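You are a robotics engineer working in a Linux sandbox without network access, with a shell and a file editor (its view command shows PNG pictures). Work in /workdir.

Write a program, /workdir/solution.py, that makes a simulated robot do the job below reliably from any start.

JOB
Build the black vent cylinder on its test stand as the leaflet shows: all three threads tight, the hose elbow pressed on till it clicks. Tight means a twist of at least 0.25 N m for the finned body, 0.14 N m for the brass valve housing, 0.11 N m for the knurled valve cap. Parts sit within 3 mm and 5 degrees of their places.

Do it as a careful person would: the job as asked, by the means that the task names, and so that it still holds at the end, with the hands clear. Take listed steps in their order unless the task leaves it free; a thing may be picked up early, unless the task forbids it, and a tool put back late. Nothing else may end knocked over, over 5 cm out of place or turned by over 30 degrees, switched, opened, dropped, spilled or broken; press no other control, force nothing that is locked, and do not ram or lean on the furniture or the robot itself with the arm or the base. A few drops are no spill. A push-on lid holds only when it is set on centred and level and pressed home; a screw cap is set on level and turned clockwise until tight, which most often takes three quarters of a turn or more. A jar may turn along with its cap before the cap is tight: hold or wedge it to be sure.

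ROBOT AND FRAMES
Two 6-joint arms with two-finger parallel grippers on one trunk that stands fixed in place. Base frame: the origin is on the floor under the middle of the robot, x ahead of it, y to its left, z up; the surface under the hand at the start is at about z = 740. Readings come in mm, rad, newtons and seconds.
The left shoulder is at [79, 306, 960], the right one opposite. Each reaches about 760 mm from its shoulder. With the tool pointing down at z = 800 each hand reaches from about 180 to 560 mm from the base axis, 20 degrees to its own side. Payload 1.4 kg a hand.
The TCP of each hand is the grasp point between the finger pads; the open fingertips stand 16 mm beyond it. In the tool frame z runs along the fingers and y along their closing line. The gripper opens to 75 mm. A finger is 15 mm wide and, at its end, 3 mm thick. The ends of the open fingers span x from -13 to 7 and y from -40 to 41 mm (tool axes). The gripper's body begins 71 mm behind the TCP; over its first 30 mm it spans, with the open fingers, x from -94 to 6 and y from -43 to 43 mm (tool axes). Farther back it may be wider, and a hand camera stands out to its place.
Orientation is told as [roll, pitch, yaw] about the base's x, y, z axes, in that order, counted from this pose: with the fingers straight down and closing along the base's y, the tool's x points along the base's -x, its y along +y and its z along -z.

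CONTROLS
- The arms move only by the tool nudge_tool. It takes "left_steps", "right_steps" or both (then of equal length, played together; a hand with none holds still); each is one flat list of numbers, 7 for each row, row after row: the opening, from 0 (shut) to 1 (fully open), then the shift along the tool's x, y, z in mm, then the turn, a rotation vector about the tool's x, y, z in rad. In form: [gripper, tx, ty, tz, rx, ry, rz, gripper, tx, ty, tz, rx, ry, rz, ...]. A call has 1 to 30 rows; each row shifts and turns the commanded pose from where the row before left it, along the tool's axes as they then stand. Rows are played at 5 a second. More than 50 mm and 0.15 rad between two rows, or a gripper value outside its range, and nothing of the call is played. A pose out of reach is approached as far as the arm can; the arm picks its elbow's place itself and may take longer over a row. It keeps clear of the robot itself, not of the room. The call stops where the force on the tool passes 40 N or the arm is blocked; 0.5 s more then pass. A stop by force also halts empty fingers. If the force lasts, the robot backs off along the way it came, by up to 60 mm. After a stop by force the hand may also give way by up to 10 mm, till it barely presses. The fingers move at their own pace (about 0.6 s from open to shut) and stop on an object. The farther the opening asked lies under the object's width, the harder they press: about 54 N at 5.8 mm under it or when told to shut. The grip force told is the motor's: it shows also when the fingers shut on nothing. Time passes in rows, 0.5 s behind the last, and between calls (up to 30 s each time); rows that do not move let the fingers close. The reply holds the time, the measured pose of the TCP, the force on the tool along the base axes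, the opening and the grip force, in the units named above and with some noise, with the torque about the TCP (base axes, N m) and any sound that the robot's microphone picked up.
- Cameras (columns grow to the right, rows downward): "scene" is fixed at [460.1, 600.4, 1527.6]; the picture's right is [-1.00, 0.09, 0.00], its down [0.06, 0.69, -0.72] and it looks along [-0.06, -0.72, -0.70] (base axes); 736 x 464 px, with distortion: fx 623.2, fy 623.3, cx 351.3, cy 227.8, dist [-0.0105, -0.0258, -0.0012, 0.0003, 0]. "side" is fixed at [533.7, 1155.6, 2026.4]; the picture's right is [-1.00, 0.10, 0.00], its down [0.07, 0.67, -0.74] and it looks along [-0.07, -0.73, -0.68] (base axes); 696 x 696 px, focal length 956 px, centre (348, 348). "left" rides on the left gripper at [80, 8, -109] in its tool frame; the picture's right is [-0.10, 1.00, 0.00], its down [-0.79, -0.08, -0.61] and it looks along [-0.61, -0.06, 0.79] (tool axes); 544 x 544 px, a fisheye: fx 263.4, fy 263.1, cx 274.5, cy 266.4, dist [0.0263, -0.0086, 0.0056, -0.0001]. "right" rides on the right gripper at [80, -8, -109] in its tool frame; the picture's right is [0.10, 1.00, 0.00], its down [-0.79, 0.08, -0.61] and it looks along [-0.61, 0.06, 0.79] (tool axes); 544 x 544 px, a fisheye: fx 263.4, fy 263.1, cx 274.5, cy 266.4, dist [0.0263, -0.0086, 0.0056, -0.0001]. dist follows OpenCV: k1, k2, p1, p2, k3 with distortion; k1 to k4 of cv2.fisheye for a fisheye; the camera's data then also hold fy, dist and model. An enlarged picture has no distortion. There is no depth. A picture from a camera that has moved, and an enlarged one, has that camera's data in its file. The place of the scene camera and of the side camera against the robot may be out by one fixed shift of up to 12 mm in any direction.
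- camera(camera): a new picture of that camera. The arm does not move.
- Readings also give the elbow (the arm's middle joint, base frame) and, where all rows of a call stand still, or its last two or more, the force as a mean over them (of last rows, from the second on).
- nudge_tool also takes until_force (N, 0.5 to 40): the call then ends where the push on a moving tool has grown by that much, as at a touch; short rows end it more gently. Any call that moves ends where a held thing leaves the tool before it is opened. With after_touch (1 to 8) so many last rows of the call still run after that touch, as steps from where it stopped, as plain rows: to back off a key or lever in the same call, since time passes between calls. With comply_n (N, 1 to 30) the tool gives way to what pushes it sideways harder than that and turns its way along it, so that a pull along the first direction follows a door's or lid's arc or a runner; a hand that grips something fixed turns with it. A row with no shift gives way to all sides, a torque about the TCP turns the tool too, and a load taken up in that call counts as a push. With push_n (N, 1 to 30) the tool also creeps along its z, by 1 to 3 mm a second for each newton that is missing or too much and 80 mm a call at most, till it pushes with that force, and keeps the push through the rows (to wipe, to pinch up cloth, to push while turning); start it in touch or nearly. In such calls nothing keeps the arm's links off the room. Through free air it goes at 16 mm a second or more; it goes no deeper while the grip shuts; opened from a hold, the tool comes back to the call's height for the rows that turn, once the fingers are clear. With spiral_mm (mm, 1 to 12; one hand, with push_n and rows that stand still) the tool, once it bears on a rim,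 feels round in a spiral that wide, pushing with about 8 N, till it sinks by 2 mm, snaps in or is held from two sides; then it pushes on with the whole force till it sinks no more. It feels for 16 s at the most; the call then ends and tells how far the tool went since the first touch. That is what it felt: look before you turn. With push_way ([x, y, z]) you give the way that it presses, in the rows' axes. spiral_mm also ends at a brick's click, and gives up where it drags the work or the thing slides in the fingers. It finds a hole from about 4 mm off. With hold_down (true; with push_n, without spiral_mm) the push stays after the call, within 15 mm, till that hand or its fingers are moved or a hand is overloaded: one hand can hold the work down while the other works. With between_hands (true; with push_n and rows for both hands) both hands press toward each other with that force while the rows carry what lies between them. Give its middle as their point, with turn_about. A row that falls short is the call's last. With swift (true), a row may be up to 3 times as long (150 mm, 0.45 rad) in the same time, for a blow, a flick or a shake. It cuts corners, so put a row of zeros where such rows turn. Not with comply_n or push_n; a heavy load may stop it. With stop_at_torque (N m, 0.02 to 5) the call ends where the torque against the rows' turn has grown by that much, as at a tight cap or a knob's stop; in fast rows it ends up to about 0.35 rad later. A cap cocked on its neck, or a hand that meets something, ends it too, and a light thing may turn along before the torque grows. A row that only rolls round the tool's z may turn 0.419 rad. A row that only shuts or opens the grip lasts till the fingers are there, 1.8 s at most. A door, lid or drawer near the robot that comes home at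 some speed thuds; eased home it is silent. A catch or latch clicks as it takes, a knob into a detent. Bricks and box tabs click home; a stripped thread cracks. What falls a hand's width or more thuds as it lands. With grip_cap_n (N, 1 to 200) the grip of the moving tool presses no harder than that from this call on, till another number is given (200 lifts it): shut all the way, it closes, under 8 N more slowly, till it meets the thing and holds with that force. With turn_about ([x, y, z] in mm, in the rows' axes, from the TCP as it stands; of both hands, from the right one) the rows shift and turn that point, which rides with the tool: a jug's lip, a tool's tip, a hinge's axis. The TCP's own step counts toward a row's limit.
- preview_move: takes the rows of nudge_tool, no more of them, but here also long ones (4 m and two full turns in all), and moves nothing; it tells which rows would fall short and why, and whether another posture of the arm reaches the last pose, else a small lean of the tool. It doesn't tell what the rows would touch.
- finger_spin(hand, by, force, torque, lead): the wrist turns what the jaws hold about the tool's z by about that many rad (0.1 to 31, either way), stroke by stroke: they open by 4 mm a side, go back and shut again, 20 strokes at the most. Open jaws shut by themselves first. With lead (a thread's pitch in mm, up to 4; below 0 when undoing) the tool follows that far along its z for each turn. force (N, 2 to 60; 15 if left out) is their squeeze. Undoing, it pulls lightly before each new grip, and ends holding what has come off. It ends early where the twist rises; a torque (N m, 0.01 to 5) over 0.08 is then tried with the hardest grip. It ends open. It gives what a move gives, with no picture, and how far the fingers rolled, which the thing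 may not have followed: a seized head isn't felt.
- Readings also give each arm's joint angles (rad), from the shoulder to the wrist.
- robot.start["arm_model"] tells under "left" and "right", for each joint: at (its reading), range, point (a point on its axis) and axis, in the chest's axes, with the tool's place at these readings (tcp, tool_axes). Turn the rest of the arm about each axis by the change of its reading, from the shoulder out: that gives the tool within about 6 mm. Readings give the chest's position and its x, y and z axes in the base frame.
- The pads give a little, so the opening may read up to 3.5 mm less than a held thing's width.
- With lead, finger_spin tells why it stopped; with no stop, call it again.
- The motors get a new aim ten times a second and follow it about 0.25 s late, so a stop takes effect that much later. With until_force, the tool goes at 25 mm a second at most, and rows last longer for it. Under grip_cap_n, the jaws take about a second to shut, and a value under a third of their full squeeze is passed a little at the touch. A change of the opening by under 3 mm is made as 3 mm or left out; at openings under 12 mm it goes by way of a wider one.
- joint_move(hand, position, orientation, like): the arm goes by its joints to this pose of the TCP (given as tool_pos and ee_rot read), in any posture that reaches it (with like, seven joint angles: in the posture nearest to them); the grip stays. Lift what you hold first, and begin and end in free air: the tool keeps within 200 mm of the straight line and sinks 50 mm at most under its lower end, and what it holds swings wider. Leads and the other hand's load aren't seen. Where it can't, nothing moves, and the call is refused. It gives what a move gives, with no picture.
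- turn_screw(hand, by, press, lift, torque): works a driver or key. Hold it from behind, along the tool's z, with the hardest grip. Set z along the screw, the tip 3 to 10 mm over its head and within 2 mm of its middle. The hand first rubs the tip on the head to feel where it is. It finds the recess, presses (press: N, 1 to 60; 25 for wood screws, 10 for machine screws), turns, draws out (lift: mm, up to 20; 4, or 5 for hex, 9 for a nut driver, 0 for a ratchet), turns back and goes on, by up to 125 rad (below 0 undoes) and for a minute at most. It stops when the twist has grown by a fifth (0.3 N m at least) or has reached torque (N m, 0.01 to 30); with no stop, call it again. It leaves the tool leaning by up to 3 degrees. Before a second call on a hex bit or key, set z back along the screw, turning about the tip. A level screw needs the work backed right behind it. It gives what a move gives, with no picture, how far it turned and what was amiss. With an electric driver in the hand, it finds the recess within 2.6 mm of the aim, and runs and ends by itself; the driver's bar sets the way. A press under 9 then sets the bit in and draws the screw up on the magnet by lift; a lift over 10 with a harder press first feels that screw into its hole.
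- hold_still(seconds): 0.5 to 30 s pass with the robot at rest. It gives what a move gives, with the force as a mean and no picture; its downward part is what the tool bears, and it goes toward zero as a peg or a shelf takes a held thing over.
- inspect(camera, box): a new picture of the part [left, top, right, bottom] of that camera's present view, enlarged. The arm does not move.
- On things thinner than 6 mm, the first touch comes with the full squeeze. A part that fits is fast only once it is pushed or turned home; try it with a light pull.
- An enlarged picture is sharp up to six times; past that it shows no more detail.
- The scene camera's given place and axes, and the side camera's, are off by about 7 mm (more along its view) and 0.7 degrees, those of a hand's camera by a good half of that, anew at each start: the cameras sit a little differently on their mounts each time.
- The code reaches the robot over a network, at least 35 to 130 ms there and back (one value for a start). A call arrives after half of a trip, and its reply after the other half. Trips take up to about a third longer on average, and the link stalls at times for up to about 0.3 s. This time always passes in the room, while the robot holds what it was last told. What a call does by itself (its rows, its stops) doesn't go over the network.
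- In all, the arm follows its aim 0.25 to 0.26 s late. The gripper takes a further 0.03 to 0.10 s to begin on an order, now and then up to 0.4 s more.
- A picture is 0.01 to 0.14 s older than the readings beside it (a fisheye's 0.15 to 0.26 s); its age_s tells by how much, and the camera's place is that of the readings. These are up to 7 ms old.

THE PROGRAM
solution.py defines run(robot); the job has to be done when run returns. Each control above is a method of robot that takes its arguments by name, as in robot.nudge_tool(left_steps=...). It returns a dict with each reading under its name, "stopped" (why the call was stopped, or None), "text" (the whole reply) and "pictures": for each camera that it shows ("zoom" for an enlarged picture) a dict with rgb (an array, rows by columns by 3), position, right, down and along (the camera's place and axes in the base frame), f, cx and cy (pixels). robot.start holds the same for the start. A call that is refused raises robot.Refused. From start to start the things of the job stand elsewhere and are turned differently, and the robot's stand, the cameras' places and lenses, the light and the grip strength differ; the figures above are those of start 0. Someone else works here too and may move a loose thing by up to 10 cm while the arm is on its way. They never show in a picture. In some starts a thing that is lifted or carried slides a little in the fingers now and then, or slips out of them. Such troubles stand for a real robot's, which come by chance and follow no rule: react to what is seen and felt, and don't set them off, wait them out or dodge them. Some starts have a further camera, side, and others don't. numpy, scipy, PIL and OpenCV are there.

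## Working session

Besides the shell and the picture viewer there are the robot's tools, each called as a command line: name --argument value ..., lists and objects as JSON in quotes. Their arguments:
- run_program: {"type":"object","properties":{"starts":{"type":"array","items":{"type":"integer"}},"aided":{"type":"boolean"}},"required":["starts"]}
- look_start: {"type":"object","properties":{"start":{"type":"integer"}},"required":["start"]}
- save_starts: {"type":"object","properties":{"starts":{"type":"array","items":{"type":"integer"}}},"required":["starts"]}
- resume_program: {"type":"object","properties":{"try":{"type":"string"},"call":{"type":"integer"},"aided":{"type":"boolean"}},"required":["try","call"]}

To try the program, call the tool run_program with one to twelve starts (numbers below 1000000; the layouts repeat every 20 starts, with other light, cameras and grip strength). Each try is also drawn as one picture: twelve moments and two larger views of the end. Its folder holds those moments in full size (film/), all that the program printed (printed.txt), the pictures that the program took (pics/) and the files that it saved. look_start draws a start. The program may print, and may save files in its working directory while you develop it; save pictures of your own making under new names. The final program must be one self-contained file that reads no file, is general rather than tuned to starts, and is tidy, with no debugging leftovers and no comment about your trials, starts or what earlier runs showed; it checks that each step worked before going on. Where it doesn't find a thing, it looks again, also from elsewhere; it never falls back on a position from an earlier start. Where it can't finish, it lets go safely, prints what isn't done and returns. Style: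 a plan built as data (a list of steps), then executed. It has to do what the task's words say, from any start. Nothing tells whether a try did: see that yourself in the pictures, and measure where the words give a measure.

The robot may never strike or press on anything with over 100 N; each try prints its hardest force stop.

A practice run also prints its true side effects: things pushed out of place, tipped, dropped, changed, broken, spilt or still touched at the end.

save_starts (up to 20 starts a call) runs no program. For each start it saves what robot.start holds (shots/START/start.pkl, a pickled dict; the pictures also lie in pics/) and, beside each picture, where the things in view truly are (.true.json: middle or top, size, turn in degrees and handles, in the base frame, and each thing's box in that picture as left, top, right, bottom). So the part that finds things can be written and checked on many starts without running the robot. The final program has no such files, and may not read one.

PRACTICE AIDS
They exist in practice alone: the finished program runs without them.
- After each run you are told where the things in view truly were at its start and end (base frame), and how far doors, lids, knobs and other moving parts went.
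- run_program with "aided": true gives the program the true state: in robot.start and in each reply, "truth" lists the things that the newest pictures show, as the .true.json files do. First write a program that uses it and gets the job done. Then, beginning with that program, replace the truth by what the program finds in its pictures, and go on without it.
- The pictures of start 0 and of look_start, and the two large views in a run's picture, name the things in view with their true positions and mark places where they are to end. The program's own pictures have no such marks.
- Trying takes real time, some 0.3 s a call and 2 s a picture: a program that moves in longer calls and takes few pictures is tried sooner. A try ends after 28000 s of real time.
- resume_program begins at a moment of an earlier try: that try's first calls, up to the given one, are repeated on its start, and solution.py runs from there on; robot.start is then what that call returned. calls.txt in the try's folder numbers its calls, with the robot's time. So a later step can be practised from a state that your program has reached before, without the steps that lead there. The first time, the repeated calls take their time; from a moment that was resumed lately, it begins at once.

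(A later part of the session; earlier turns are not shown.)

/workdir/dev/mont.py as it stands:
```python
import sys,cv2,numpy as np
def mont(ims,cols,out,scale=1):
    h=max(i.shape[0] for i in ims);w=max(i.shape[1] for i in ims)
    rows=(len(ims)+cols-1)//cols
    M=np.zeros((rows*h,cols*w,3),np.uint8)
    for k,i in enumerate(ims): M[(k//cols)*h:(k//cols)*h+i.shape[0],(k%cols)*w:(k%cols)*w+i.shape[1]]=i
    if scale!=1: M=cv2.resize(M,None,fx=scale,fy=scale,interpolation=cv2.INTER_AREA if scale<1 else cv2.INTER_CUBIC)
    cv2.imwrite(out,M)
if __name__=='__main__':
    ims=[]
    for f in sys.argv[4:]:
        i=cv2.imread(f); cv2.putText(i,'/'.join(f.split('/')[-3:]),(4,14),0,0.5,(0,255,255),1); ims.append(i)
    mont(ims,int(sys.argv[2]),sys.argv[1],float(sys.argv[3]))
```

View /workdir/tmp/a.png

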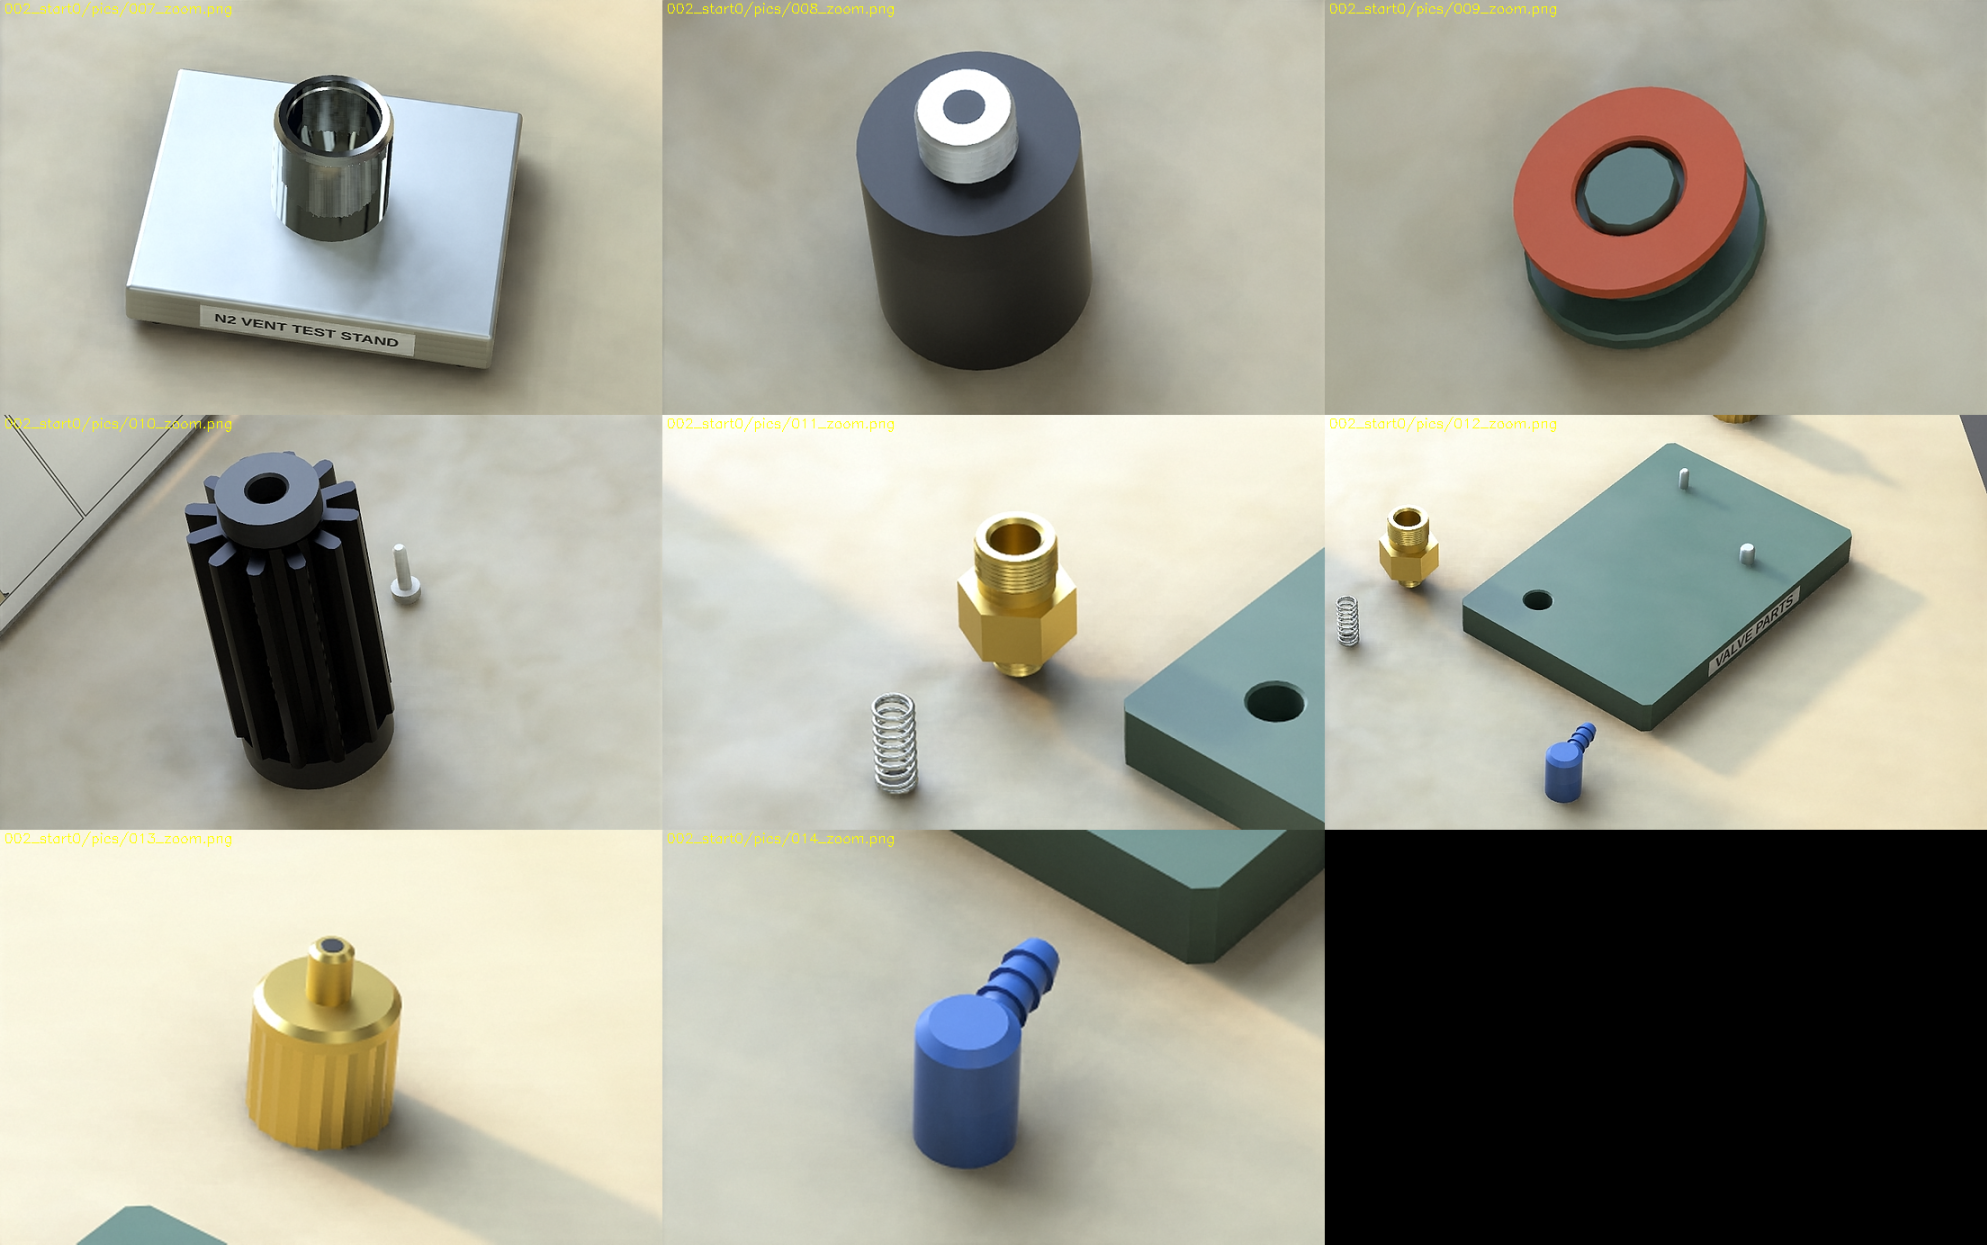

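View /workdir/tmp/b.png

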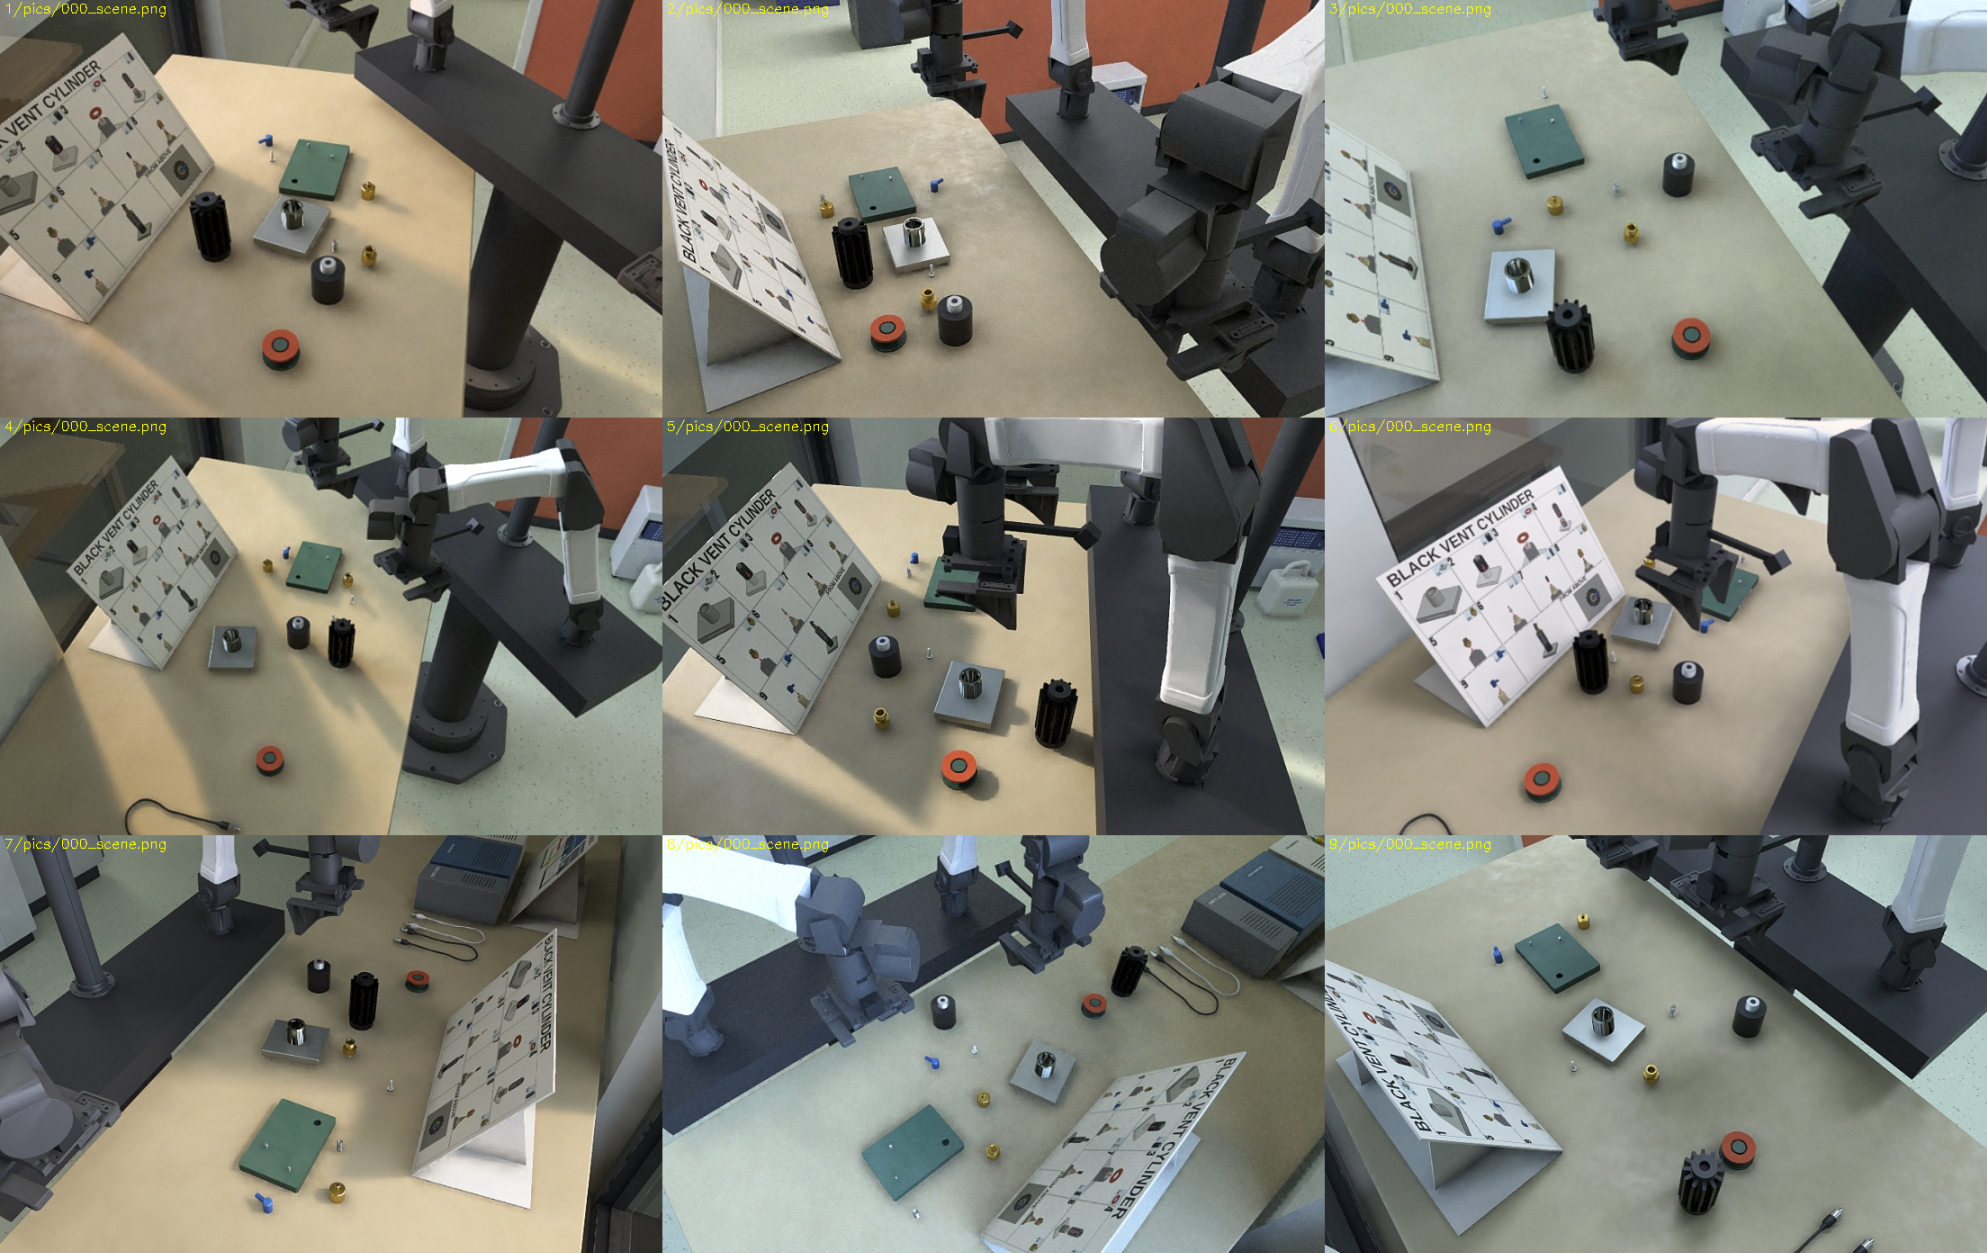

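View /workdir/tmp/c.png

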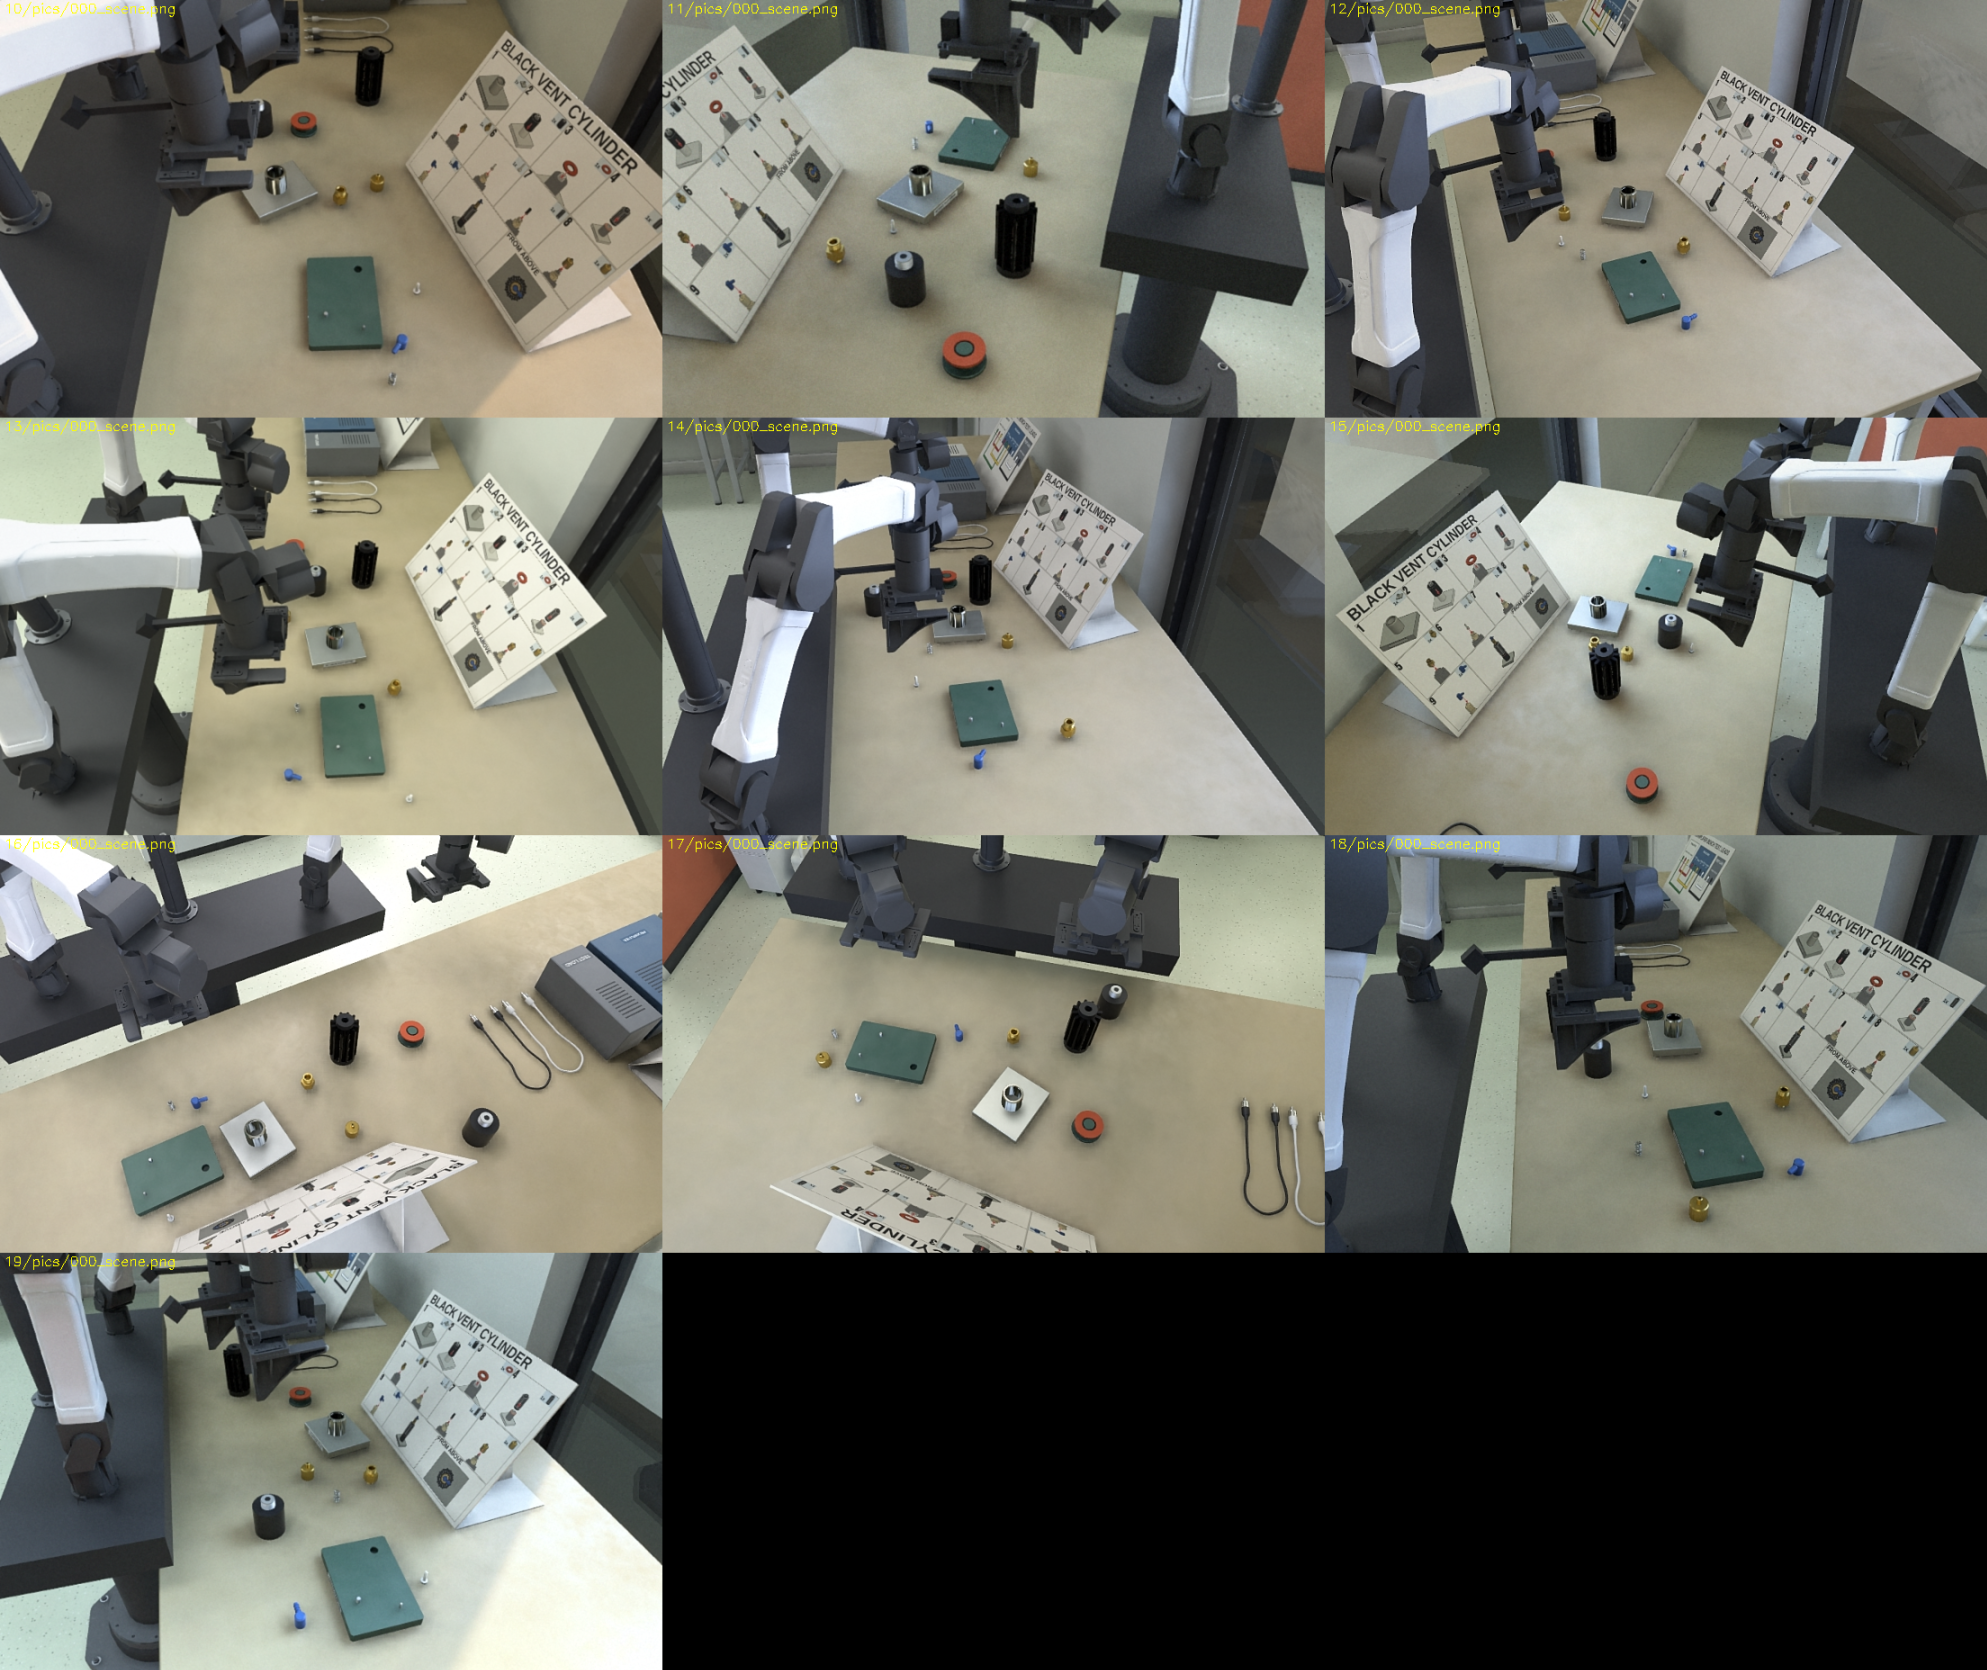

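```bash
cd /workdir; python3 - <<'E'
import pickle,json,glob
import numpy as np
for s in range(20):
    d=pickle.load(open(f'shots/{s}/start.pkl','rb'))
    T={}
    for f in glob.glob(f'shots/{s}/pics/*.true.json'):
        for t in json.load(open(f))['things']: T[t['name']]=t
    print('==',s,'side' if 'side' in d['pictures'] else '',d['chest position'][2],d['pictures']['scene']['position'].round(),d['pictures']['scene']['f'],d['pictures']['left']['f'],d['pictures']['left']['cx'], d['pictures']['side']['position'].round() if 'side' in d['pictures'] else '')
    print('  '+'; '.join(f"{n.split()[-1][:4]} {int(t['centre'][0])},{int(t['centre'][1])}"+(f" {int(t.get('yaw',0))}" if n.split()[-1] in('stand','leaflet','elbow') else '')+(f" z{t['centre'][2]}" if 'stand' in n else '')+(f" TILT{t['tilt']}" if t.get('tilt') else '') for n,t in sorted(T.items()) if 'centre' in t))
    for n,t in T.items():
        if 'yaw' not in t and s<4: print(t)
E
```

```text
== 0 side 960.0 [ 460.  600. 1528.] 623.2 263.4 274.5 [ 534. 1156. 2026.]
  hous 427,-336; body 617,-85; elbo 365,-198 -123; cap 254,-459; wash 644,138; boar 311,-318; popp 588,-150; spri 457,-296; leaf 739,-323 -120; slee 518,75; stan 360,-54 165 z770.0
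== 1 side 960.1 [ 854.  519. 1488.] 634.9 263.4 274.5 [ 796. 1230. 1925.]
  hous 435,10; body 643,-156; elbo 426,-377 1; cap 336,-131; wash 647,86; boar 382,-247; popp 439,-325; spri 466,-46; slee 526,24; stan 503,-128 -144 z770.0
== 2 side 960.0 [ 635.  680. 1435.] 634.9 263.4 274.5 [  115. -1210.  1882.]
  lead 585,424; plug 469,453 TILT90; hous 491,37; body 588,-74; elbo 376,-292 -154; cap 610,-281; wash 568,77; boar 495,-305; popp 465,-36; spri 613,-320; slee 467,103; stan 472,-117 89 z770.0; lead 585,514; plug 469,543 TILT90
{'name': 'black coax lead', 'centre': [585.0, 424.0, 743.0], 'corners': [[491.0, 397.0, 747.0], [651.0, 393.0, 742.0], [647.0, 452.0, 742.0], [491.0, 453.0, 747.0]], 'top_z': 747.0, 'box': [276, 279, 315, 343]}
{'name': 'white coax lead', 'centre': [585.0, 514.0, 743.0], 'corners': [[491.0, 487.0, 747.0], [651.0, 483.0, 742.0], [647.0, 542.0, 742.0], [491.0, 543.0, 747.0]], 'top_z': 747.0, 'box': [319, 279, 358, 341]}
== 3 side 960.0 [ 677.  380. 1513.] 634.9 263.4 274.5 [ -38. -905. 1754.]
  plug 519,297 TILT90; hous 475,-132; body 624,26; elbo 665,-233 -168; cap 572,-240; wash 463,69; boar 545,-405; popp 506,-532; spri 462,-237; slee 355,-213; stan 665,-109 71 z770.0; rest 463,69
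== 4 side 959.9 [ 924.  678. 1802.] 634.9 263.4 274.5 [ 699. 1365. 1681.]
  hous 339,-153; body 477,36; elbo 421,-328 -142; cap 489,-305; wash 734,190; boar 382,-247; popp 361,-97; spri 436,-64; slee 534,-57; stan 679,-103 -120 z770.0
== 5 side 960.0 [ 284.  660. 1443.] 547.5 263.4 274.5 [ 868. -322. 1442.]
  hous 504,223; body 223,202; elbo 554,-218 84; cap 557,-48; wash 362,294; boar 445,-155; popp 458,63; spri 554,-171; slee 531,97; stan 367,144 85 z770.0; rest 362,294
== 6 side 960.0 [ 145.  721. 1478.] 559.2 263.4 274.5 [ 696. -456. 1478.]
  hous 624,-92; body 536,253; elbo 421,16 -114; cap 461,223; wash 481,463; boar 445,-105; popp 535,190; spri 449,-225; leaf 723,220 -92; slee 378,184; stan 537,75 -76 z770.0; rest 481,463
== 7 side 959.9 [ 710. -604. 1524.] 601.3 263.4 274.5 [ -96.  886. 1749.]
  hous 454,149; body 439,256; elbo 462,-227 165; cap 560,-163; wash 511,436; boar 445,-105; popp 562,93; spri 528,-76; leaf 729,143 -84; slee 301,334; stan 344,128 -169 z770.0; rest 511,436
== 8 side 960.1 [ 760. -216. 1579.] 514.0 263.4 274.5 [  73.  -79. 2042.]
  plug 419,597 TILT90; hous 546,4; body 430,510; elbo 312,37 -158; cap 449,63; wash 428,409; boar 445,-105; popp 345,125; spri 543,-168; leaf 708,112 -83; slee 236,128; stan 479,200 -68 z770.0; rest 428,409
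== 9 side 960.0 [ 783.  502. 1514.] 568.8 263.4 274.5 [ 112.  600. 1484.]
  hous 477,147; body 552,349; elbo 539,-285 -108; cap 343,-256; wash 455,336; boar 445,-205; popp 570,44; spri 351,56; slee 261,164; stan 481,13 -74 z770.0; rest 455,336
== 10 side 959.8 [ 384. -560. 1500.] 608.4 263.4 274.5 [ 890. -150. 1581.]
  hous 454,108; body 533,413; elbo 523,-187 -128; cap 525,145; wash 390,316; boar 445,-105; popp 565,-88; spri 507,-237; slee 300,319; stan 337,134 -152 z770.0; rest 390,316
== 11 side 959.8 [ 155. 1020. 1339.] 634.9 263.4 274.5 [ 233. -675. 1516.]
  hous 546,480; body 288,411; elbo 554,79 117; cap 323,161; wash 302,598; boar 445,95; popp 492,393; spri 559,142; slee 417,512; stan 484,294 -103 z770.0; rest 302,598
== 12 side 960.1 [ 233. -810. 1568.] 634.9 263.4 274.5 [ -71.  992. 1568.]
  hous 618,11; body 580,436; elbo 549,-176 15; cap 411,218; wash 418,463; boar 495,-55; popp 381,127; spri 413,69; slee 407,338; stan 557,191 -121 z770.0; rest 418,463
== 13 side 960.0 [ 454. -557. 1544.] 475.5 263.4 274.5 [ 545.  820. 1801.]
  hous 644,-114; body 619,210; elbo 431,-282 -23; cap 421,94; wash 448,326; boar 545,-205; popp 636,-331; spri 443,-145; slee 498,188; stan 531,7 8 z770.0; rest 448,326
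== 14 side 960.0 [ 280. -808. 1542.] 634.9 263.4 274.5 [-209.  952. 1616.]
  plug 420,697 TILT90; hous 594,-91; body 518,409; elbo 419,-127 53; cap 544,207; wash 445,504; boar 445,-5; popp 325,102; spri 365,212; leaf 726,391 -77; slee 254,401; stan 442,287 177 z770.0; rest 445,504
== 15 side 959.9 [ 330.  769. 1515.] 509.9 263.4 274.5 [ -21. -683. 1746.]
  hous 625,170; body 564,258; elbo 562,-228 -33; cap 553,164; wash 430,436; boar 545,-105; popp 424,104; spri 524,-225; slee 479,87; stan 655,74 5 z770.0; rest 430,436
== 16 side 960.1 [ 896. -108. 1595.] 534.9 263.4 274.5 [  61. -651. 1779.]
  lead 585,524; plug 469,553 TILT90; hous 446,93; body 409,192; elbo 387,-116 81; cap 574,124; wash 436,347; boar 495,-205; popp 578,-234; spri 370,-169; slee 685,335; stan 511,-44 8 z770.0; rest 436,347; plug 470,643 TILT90
== 17 side 960.0 [ 883.  161. 1586.] 518.9 263.4 274.5 [-174.  883. 1516.]
  hous 362,132; body 337,262; elbo 373,17 -151; cap 495,-231; wash 523,301; boar 445,-105; popp 558,-137; spri 431,-233; slee 238,321; stan 507,154 -24 z770.0; rest 523,301
== 18 side 959.8 [ 334. -624. 1309.] 526.2 263.4 274.5 [ 323.  740. 1309.]
  hous 695,-38; body 331,277; elbo 646,-189 -150; cap 485,-228; wash 540,328; boar 545,-105; popp 463,35; spri 425,-100; slee 389,134; stan 560,209 -95 z770.0; rest 540,328
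== 19 side 960.0 [ 251. -893. 1349.] 511.2 263.4 274.5 [ 573.  509. 1350.]
  lead 535,225; plug 419,253 TILT90; hous 530,-278; body 328,124; elbo 327,-532 92; cap 416,-231; wash 466,41; boar 445,-505; popp 532,-518; spri 452,-310; leaf 712,-217 -86; slee 319,-347; stan 508,-124 -80 z770.0; rest 466,41; plug 419,287 TILT90
```

```bash
cd /workdir; cat > solution.py <<'E'
import numpy as np, time, os
def run(robot):
    def show(tag,r,full=False):
        print(tag,'t=%.1f'%r['clock'],'real %.1f'%(time.time()-t0),r['stopped'],r['right_tool_pos'],r['right_ee_rot'],r['right_ft_force'],r['right_moment'],r['right_width'],r['right_grip_force'],list(r['pictures']))
        if full: print(r['text']); print(list(r))
    t0=time.time()
    print(os.getcwd())
    show('still',robot.nudge_tool(right_steps=[1,0,0,0,0,0,0]*3),True)
    show('still',robot.nudge_tool(right_steps=[1,0,0,0,0,0,0]*3))
    show('down50',robot.nudge_tool(right_steps=[1,0,0,10,0,0,0]*5))
    show('still',robot.nudge_tool(right_steps=[1,0,0,0,0,0,0]*3))
    show('hold',robot.hold_still(seconds=2),True)
    for ax in range(3):
      for sg in (1,-1):
        for i in range(8):
            row=[1,0,0,0,0,0,0];row[1+ax]=sg*1.0
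            show('ax%d %+d'%(ax,sg),robot.nudge_tool(right_steps=row))
    r=robot.camera(camera='right');print(r['text'],list(r));print({k:v for k,v in r['pictures']['right'].items() if k!='rgb'}, time.time()-t0)
    r=robot.inspect(camera='right',box=[180,180,370,330]);print(r['text']);print({k:(v if k!='rgb' else v.shape) for k,v in r['pictures']['zoom'].items()}, time.time()-t0)
    r=robot.preview_move(right_steps=[1,-300,0,0,0,0,0]);print(r['text'],list(r))
    show('jm',robot.joint_move(hand='right',position=[400,-250,850],orientation=[0,-0.5,0.3]),True)
    show('still',robot.nudge_tool(right_steps=[1,0,0,0,0,0,0]*3))
    robot.camera(camera='right');robot.camera(camera='side')
    for g in (0.6,0.3,0.1,0):
        show('grip',robot.nudge_tool(right_steps=[g,0,0,0,0,0,0]*3))
        robot.inspect(camera='right',box=[180,160,370,350])
    robot.inspect(camera='side',box=[250,100,450,300])
    robot.inspect(camera='scene',box=[280,20,440,190])
E
```

```text
(no output)
```

run_program --starts '[0]'

```text
start 0: the program ran to its end; ended at 57 s after 70 calls; force stops 0; side effects: none; picture: runs/003_start0/film.png
truly, at the start (base frame, mm): vent test stand middle [360.0, -54.0, 770.0], turned 165.0 degrees; vent sleeve middle [518.0, 75.0, 776.0], turned 121.0 degrees; sealing washer middle [644.0, 138.0, 764.0], turned 157.0 degrees; valve poppet middle [588.0, -150.0, 753.0], turned -18.0 degrees; valve spring middle [457.0, -296.0, 751.0], turned -20.0 degrees; finned body middle [617.0, -85.0, 801.0], turned 22.0 degrees; brass valve housing middle [427.0, -336.0, 759.0], turned -100.0 degrees; knurled valve cap middle [254.0, -459.0, 757.0], turned 27.0 degrees; hose elbow middle [365.0, -198.0, 751.0], turned -123.0 degrees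; valve parts board middle [311.0, -318.0, 753.0], turned -135.0 degrees; vent leaflet middle [739.0, -323.0, 873.0], turned -120.0 degrees
truly, at the end (base frame, mm): vent test stand middle [360.0, -54.0, 770.0], turned 165.0 degrees; vent sleeve middle [518.0, 75.0, 776.0], turned 121.0 degrees; sealing washer middle [644.0, 138.0, 764.0], turned 157.0 degrees; valve poppet middle [588.0, -150.0, 753.0], turned -18.0 degrees; valve spring middle [457.0, -296.0, 751.0], turned -20.0 degrees; finned body middle [617.0, -85.0, 801.0], turned 22.0 degrees; brass valve housing middle [427.0, -336.0, 759.0], turned -100.0 degrees; knurled valve cap middle [254.0, -459.0, 757.0], turned 27.0 degrees; hose elbow middle [365.0, -198.0, 751.0], turned -123.0 degrees; valve parts board middle [311.0, -318.0, 753.0], turned -135.0 degrees; vent leaflet middle [739.0, -323.0, 873.0], turned -120.0 degrees
ay([ 0.6089,  0.0646, -0.7906]), 'f': 263.4, 'cx': 274.5, 'cy': 266.4, 'fy': 263.1, 'dist': array([ 0.0263, -0.0086,  0.0056, -0.0001]), 'model': 'fisheye', 'age_s': 0.236} 27.9643816947937
2.65 times; it has an f, cx and cy of its own
{'position': array([ 244.3, -301.4, 1057.4]), 'right': array([-0.0996,  0.995 ,  0.0045]), 'down': array([0.7869, 0.0762, 0.6124]), 'along': array([ 0.609 ,  0.0645, -0.7905]), 'f': 698.3, 'cx': 270.3, 'cy': 306.1, 'age_s': 0.256, 'rgb': (544, 544, 3)} 28.676166772842407
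right hand would fall short: row 1 (row 1: joint 4 at its end (1 is at the shoulder); short by 143.0 mm and 0.0 rad; no clear posture reaches the last pose from here) ['stopped', 'text', 'right hand would fall short', 'pictures']
jm t=49.2 real 29.2 None [401.9, -251.2, 851.2] [-0.001, -0.503, 0.29] [4.0, -0.3, 1.1] [0.0, 0.03, -0.05] 75.0 0.1 []
clock: 49.2
left_tool_pos: [299.4, 396.6, 962.8]
left_ee_rot: [0.011, 0.005, 0.002]
left_ft_force: [-0.3, 0.3, 0.0]
left_moment: [0.02, 0.03, -0.04]
left_width: 75.0
left_grip_force: 0.0
left_joint angles: [-0.323, 0.108, 0.0, 1.782, 1.253, 1.583, -0.321]
left_elbow: [106.0, 315.1, 1222.0]
right_tool_pos: [401.9, -251.2, 851.2]
right_ee_rot: [-0.001, -0.503, 0.29]
right_ft_force: [4.0, -0.3, 1.1]
right_moment: [0.0, 0.03, -0.05]
right_width: 75.0
right_grip_force: 0.1
right_joint angles: [0.122, 0.143, 0.0, 2.246, 0.255, 1.492, -0.148]
right_elbow: [116.9, -292.8, 1221.0]
chest position: [-0.1, -0.2, 960.0]
chest axes: [[1.0, 0.0, 0.0], [0.0, 1.0, 0.0], [0.0, 0.0, 1.0]]
['stopped', 'text', 'clock', 'left_tool_pos', 'left_ee_rot', 'left_ft_force', 'left_moment', 'left_width', 'left_grip_force', 'left_joint angles', 'left_elbow', 'right_tool_pos', 'right_ee_rot', 'right_ft_force', 'right_moment', 'right_width', 'right_grip_force', 'right_joint angles', 'right_elbow', 'chest position', 'chest axes', 'pictures']
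still t=50.5 real 29.6 None [401.8, -251.3, 850.9] [-0.002, -0.501, 0.29] [1.5, 0.5, -0.8] [-0.01, -0.01, -0.07] 75.0 0.0 []
grip t=52.1 real 32.0 None [400.2, -251.2, 850.1] [-0.002, -0.499, 0.29] [1.8, 0.2, 0.4] [0.05, 0.01, -0.03] 45.0 0.0 []
grip t=53.8 real 33.3 None [400.2, -251.2, 850.1] [-0.002, -0.499, 0.292] [0.8, -0.8, 0.2] [0.03, 0.02, -0.03] 23.0 0.0 []
grip t=55.3 real 34.4 None [400.2, -251.3, 850.1] [-0.004, -0.499, 0.295] [0.0, -0.1, -0.8] [-0.02, -0.01, -0.07] 8.0 0.0 []
grip t=56.8 real 35.7 None [400.2, -251.3, 850.1] [-0.004, -0.499, 0.297] [0.9, 0.1, -0.4] [-0.02, -0.01, -0.03] 0.0 41.7 []
```

```bash
cd /workdir; grep -v '^left\|^right_\|^chest' runs/003_start0/printed.txt | cut -c1-150 | head -66; ls runs/003_start0/pics; python3 dev/mont.py tmp/a.png 4 0.68 $(ls runs/003_start0/pics/*.png | tail -10)
```

```text
/workdir/runs/003_start0
still t=1.2 real 0.9 None [325.0, -292.9, 997.6] [0.005, -0.003, 0.0] [0.1, 0.3, -0.2] [-0.02, -0.01, 0.0] 75.0 0.0 []
clock: 1.2
right joints allow a turn about the tool's z of: [2.094, -2.094]
['stopped', 'text', 'clock', 'left_tool_pos', 'left_ee_rot', 'left_ft_force', 'left_mean force', 'left_moment', 'left_width', 'left_grip_force', 'left
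still t=2.5 real 1.6 None [325.0, -292.9, 997.6] [0.005, -0.003, 0.0] [1.0, 0.1, 0.2] [0.01, -0.03, -0.04] 75.0 0.1 []
down50 t=4.1 real 2.4 None [325.0, -292.3, 950.2] [0.005, -0.008, 0.0] [3.4, -0.7, 2.7] [0.0, 0.07, 0.06] 75.0 0.0 []
still t=5.3 real 3.0 None [324.8, -292.7, 950.0] [0.005, -0.007, 0.0] [0.0, 0.7, 1.3] [-0.05, 0.02, -0.01] 75.0 0.1 []
hold t=7.9 real 5.1 None [324.7, -292.7, 949.9] [0.005, -0.007, 0.0] [0.0, -0.6, 0.8] [0.0, 0.06, -0.02] 75.0 0.1 []
clock: 7.9
['stopped', 'text', 'clock', 'left_tool_pos', 'left_ee_rot', 'left_ft_force', 'left_mean force', 'left_moment', 'left_width', 'left_grip_force', 'left
ax0 +1 t=8.8 real 5.7 None [323.6, -292.8, 949.3] [0.005, -0.004, -0.002] [1.0, -0.1, 2.0] [-0.02, 0.0, 0.02] 75.0 0.0 []
ax0 +1 t=9.7 real 6.4 None [322.8, -292.9, 948.7] [0.005, -0.002, -0.002] [6.0, 0.1, 1.6] [-0.01, 0.07, -0.01] 75.0 0.0 []
ax0 +1 t=10.5 real 7.0 None [320.7, -292.8, 947.7] [0.005, 0.004, -0.002] [2.6, -0.3, 1.1] [0.0, 0.03, 0.02] 75.0 0.1 []
ax0 +1 t=11.3 real 7.7 None [320.5, -292.9, 947.3] [0.005, 0.004, -0.002] [3.2, 0.1, 1.6] [0.03, 0.03, 0.0] 75.0 0.0 []
ax0 +1 t=12.2 real 8.2 None [320.3, -293.0, 946.7] [0.005, 0.004, -0.002] [1.5, 0.3, 0.3] [0.01, 0.02, -0.01] 75.0 0.0 []
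ax0 +1 t=13.0 real 8.6 None [319.4, -293.0, 947.1] [0.005, 0.002, -0.002] [1.5, -0.7, 0.4] [-0.01, 0.04, 0.01] 75.0 0.0 []
ax0 +1 t=13.8 real 9.2 None [318.3, -293.1, 946.9] [0.005, 0.002, -0.002] [2.5, 0.0, 0.9] [0.02, -0.01, -0.03] 75.0 0.2 []
ax0 +1 t=14.7 real 9.8 None [317.9, -292.4, 947.5] [0.005, 0.0, 0.0] [1.6, -0.5, 0.9] [0.0, 0.04, 0.06] 75.0 0.1 []
ax0 -1 t=15.5 real 10.2 None [318.2, -292.5, 947.4] [0.005, 0.0, 0.0] [-0.9, 0.1, -0.2] [-0.01, 0.01, 0.03] 75.0 0.1 []
ax0 -1 t=16.3 real 10.7 None [318.1, -292.4, 947.4] [0.005, 0.0, 0.0] [-0.5, -0.9, -0.2] [0.0, 0.0, 0.0] 75.0 0.0 []
ax0 -1 t=17.2 real 11.5 None [318.3, -292.7, 947.4] [0.005, 0.0, -0.002] [-2.8, -0.5, -0.4] [-0.03, -0.02, 0.02] 75.0 0.1 []
ax0 -1 t=18.0 real 11.9 None [319.3, -293.6, 947.5] [0.005, 0.0, -0.003] [-6.7, 0.5, -3.4] [-0.01, -0.02, -0.05] 75.0 0.1 []
ax0 -1 t=18.8 real 12.3 None [321.1, -292.3, 947.4] [0.005, -0.002, 0.0] [3.5, -0.8, 0.0] [-0.04, 0.01, 0.06] 75.0 0.1 []
ax0 -1 t=19.7 real 12.8 None [321.5, -292.4, 947.3] [0.005, 0.0, 0.0] [-5.4, -1.6, -2.1] [-0.01, 0.02, 0.01] 75.0 0.0 []
ax0 -1 t=20.5 real 13.2 None [323.2, -292.5, 947.5] [0.005, -0.002, 0.0] [-1.8, -0.8, -0.9] [0.0, 0.01, -0.02] 75.0 0.1 []
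ax0 -1 t=21.3 real 13.6 None [324.5, -292.3, 948.2] [0.005, -0.004, 0.0] [-2.6, -1.3, -0.6] [-0.02, -0.01, 0.02] 75.0 0.0 []
ax1 +1 t=22.1 real 14.1 None [324.8, -292.2, 947.6] [0.005, -0.004, 0.0] [-1.4, 0.4, -0.4] [0.02, 0.01, 0.0] 75.0 0.0 []
ax1 +1 t=22.9 real 15.1 None [324.6, -291.3, 947.7] [0.005, -0.004, 0.0] [-0.1, -0.5, -0.7] [0.0, -0.02, 0.03] 75.0 0.1 []
ax1 +1 t=23.8 real 15.8 None [324.7, -290.2, 947.7] [0.005, -0.004, 0.002] [-1.1, -0.9, -0.5] [0.0, 0.02, -0.01] 75.0 0.1 []
ax1 +1 t=24.6 real 16.6 None [324.6, -289.1, 947.7] [0.005, -0.004, 0.002] [0.0, -1.2, 0.3] [0.02, -0.03, 0.04] 75.0 0.0 []
ax1 +1 t=25.4 real 17.1 None [324.5, -287.9, 947.9] [0.005, -0.004, 0.002] [-0.4, -0.8, 0.6] [0.01, 0.01, 0.01] 75.0 0.1 []
ax1 +1 t=26.3 real 17.6 None [324.5, -286.9, 947.8] [0.005, -0.004, 0.002] [-0.2, -1.4, -1.2] [0.01, -0.04, 0.03] 75.0 0.1 []
ax1 +1 t=27.1 real 18.0 None [324.3, -285.3, 947.8] [0.005, -0.004, 0.002] [-0.5, -1.5, -0.5] [0.01, 0.02, 0.02] 75.0 0.1 []
ax1 +1 t=27.9 real 18.4 None [324.5, -285.4, 947.8] [0.005, -0.004, 0.002] [-1.9, 0.3, -2.2] [0.03, -0.01, 0.02] 75.0 0.1 []
ax1 -1 t=28.7 real 19.1 None [324.5, -285.5, 947.8] [0.005, -0.004, 0.002] [-5.3, -0.2, -1.5] [0.0, -0.02, 0.05] 75.0 0.2 []
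ax1 -1 t=29.6 real 19.4 None [324.6, -286.5, 948.0] [0.005, -0.004, 0.0] [-2.1, -0.2, -1.2] [0.03, -0.02, -0.04] 75.0 0.0 []
ax1 -1 t=30.4 real 19.8 None [324.6, -286.8, 948.0] [0.005, -0.004, 0.0] [-0.5, 1.4, -0.3] [0.0, 0.0, 0.02] 75.0 0.0 []
ax1 -1 t=31.2 real 20.1 None [324.8, -287.3, 948.3] [0.005, -0.004, 0.0] [-1.9, 0.2, -0.7] [0.0, -0.05, -0.02] 75.0 0.0 []
ax1 -1 t=32.0 real 20.4 None [324.5, -288.4, 948.4] [0.005, -0.002, 0.0] [-4.8, 1.6, -3.7] [0.0, -0.03, -0.04] 75.0 0.1 []
ax1 -1 t=32.9 real 20.7 None [324.8, -289.9, 948.2] [0.005, -0.004, 0.0] [-1.9, 0.8, -1.5] [0.01, -0.03, -0.02] 75.0 0.1 []
ax1 -1 t=33.7 real 21.0 None [324.9, -290.8, 948.3] [0.005, -0.004, -0.002] [-0.2, 0.3, -0.3] [0.01, 0.01, -0.07] 75.0 0.1 []
ax1 -1 t=34.5 real 21.6 None [324.7, -292.1, 948.4] [0.005, -0.004, -0.002] [1.1, 0.7, 0.0] [0.01, 0.0, -0.03] 75.0 0.1 []
ax2 +1 t=35.3 real 21.9 None [324.9, -292.1, 948.3] [0.005, -0.004, -0.002] [1.1, 1.1, -0.4] [0.0, 0.0, -0.01] 75.0 0.0 []
ax2 +1 t=36.2 real 22.2 None [324.3, -293.1, 946.6] [0.005, -0.002, -0.002] [3.2, 1.0, 0.6] [0.0, 0.01, -0.06] 75.0 0.0 []
ax2 +1 t=37.0 real 22.5 None [324.3, -293.1, 946.5] [0.005, -0.002, -0.002] [-0.9, 1.5, 0.4] [0.03, 0.02, -0.07] 75.0 0.0 []
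ax2 +1 t=37.8 real 22.8 None [325.3, -292.5, 946.3] [0.005, -0.005, -0.002] [0.9, 0.1, 0.8] [0.02, 0.05, 0.0] 75.0 0.0 []
ax2 +1 t=38.7 real 23.1 None [325.6, -292.2, 945.3] [0.005, -0.007, 0.0] [-1.3, -0.4, 1.7] [0.0, 0.01, -0.01] 75.0 0.1 []
ax2 +1 t=39.5 real 23.4 None [324.6, -292.9, 943.8] [0.005, -0.004, -0.002] [0.7, 0.3, 0.7] [0.0, 0.01, -0.01] 75.0 0.1 []
ax2 +1 t=40.3 real 24.1 None [325.1, -293.1, 943.3] [0.005, -0.005, -0.002] [-0.9, 0.0, 0.3] [0.02, 0.03, -0.04] 75.0 0.1 []
ax2 +1 t=41.1 real 24.3 None [324.9, -292.9, 942.1] [0.005, -0.005, 0.0] [-0.5, 0.4, 0.7] [0.02, 0.02, 0.01] 75.0 0.0 []
ax2 -1 t=41.9 real 24.6 None [324.8, -293.3, 941.7] [0.005, -0.004, 0.0] [-1.7, 0.4, -1.4] [0.01, -0.02, -0.03] 75.0 0.1 []
ax2 -1 t=42.8 real 24.9 None [324.6, -293.1, 941.8] [0.005, -0.004, 0.0] [1.4, 1.1, 1.2] [0.04, -0.02, -0.03] 75.0 0.0 []
ax2 -1 t=43.6 real 25.2 None [324.4, -293.4, 942.1] [0.005, -0.002, -0.002] [-6.0, -0.3, -2.3] [0.01, -0.09, -0.08] 75.0 0.1 []
ax2 -1 t=44.4 real 25.5 None [324.3, -291.8, 943.3] [0.005, 0.0, 0.004] [-4.7, -0.6, -2.9] [0.0, -0.01, 0.04] 75.0 0.0 []
ax2 -1 t=45.2 real 25.8 None [323.9, -292.4, 943.5] [0.005, 0.002, 0.002] [-0.4, 0.2, -0.9] [0.0, -0.04, 0.02] 75.0 0.0 []
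ax2 -1 t=46.1 real 26.4 None [324.8, -292.6, 944.7] [0.005, 0.0, 0.002] [-6.0, 0.0, -2.9] [-0.02, -0.06, 0.02] 75.0 0.0 []
ax2 -1 t=46.9 real 26.7 None [324.5, -292.6, 946.1] [0.005, 0.0, 0.0] [-5.7, -0.4, -3.2] [-0.02, -0.06, 0.01] 75.0 0.0 []
ax2 -1 t=47.7 real 27.0 None [324.3, -292.3, 947.1] [0.005, 0.002, 0.002] [3.8, 0.0, -0.2] [0.01, -0.07, 0.04] 75.0 0.0 []
taken ['stopped', 'text', 'taken', 'pictures']
{'position': array([ 244.2, -301.3, 1057.5]), 'right': array([-0.0998,  0.995 ,  0.0045]), 'down': array([0.787 , 0.0763, 0.6123]), 'along': array([ 0
2.65 times; it has an f, cx and cy of its own
{'position': array([ 244.3, -301.4, 1057.4]), 'right': array([-0.0996,  0.995 ,  0.0045]), 'down': array([0.7869, 0.0762, 0.6124]), 'along': array([ 0
right hand would fall short: row 1 (row 1: joint 4 at its end (1 is at the shoulder); short by 143.0 mm and 0.0 rad; no clear posture reaches the last
jm t=49.2 real 29.2 None [401.9, -251.2, 851.2] [-0.001, -0.503, 0.29] [4.0, -0.3, 1.1] [0.0, 0.03, -0.05] 75.0 0.1 []
clock: 49.2
000_left.json
000_left.png
000_right.json
000_right.png
000_scene.json
000_scene.png
000_side.json
000_side.png
062_right.json
062_right.png
063_zoom.json
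063_zoom.png
068_right.json
068_right.png
069_side.json
069_side.png
071_zoom.json
071_zoom.png
073_zoom.json
073_zoom.png
075_zoom.json
075_zoom.png
078_zoom.json
078_zoom.png
079_zoom.json
079_zoom.png
080_zoom.json
080_zoom.png
```

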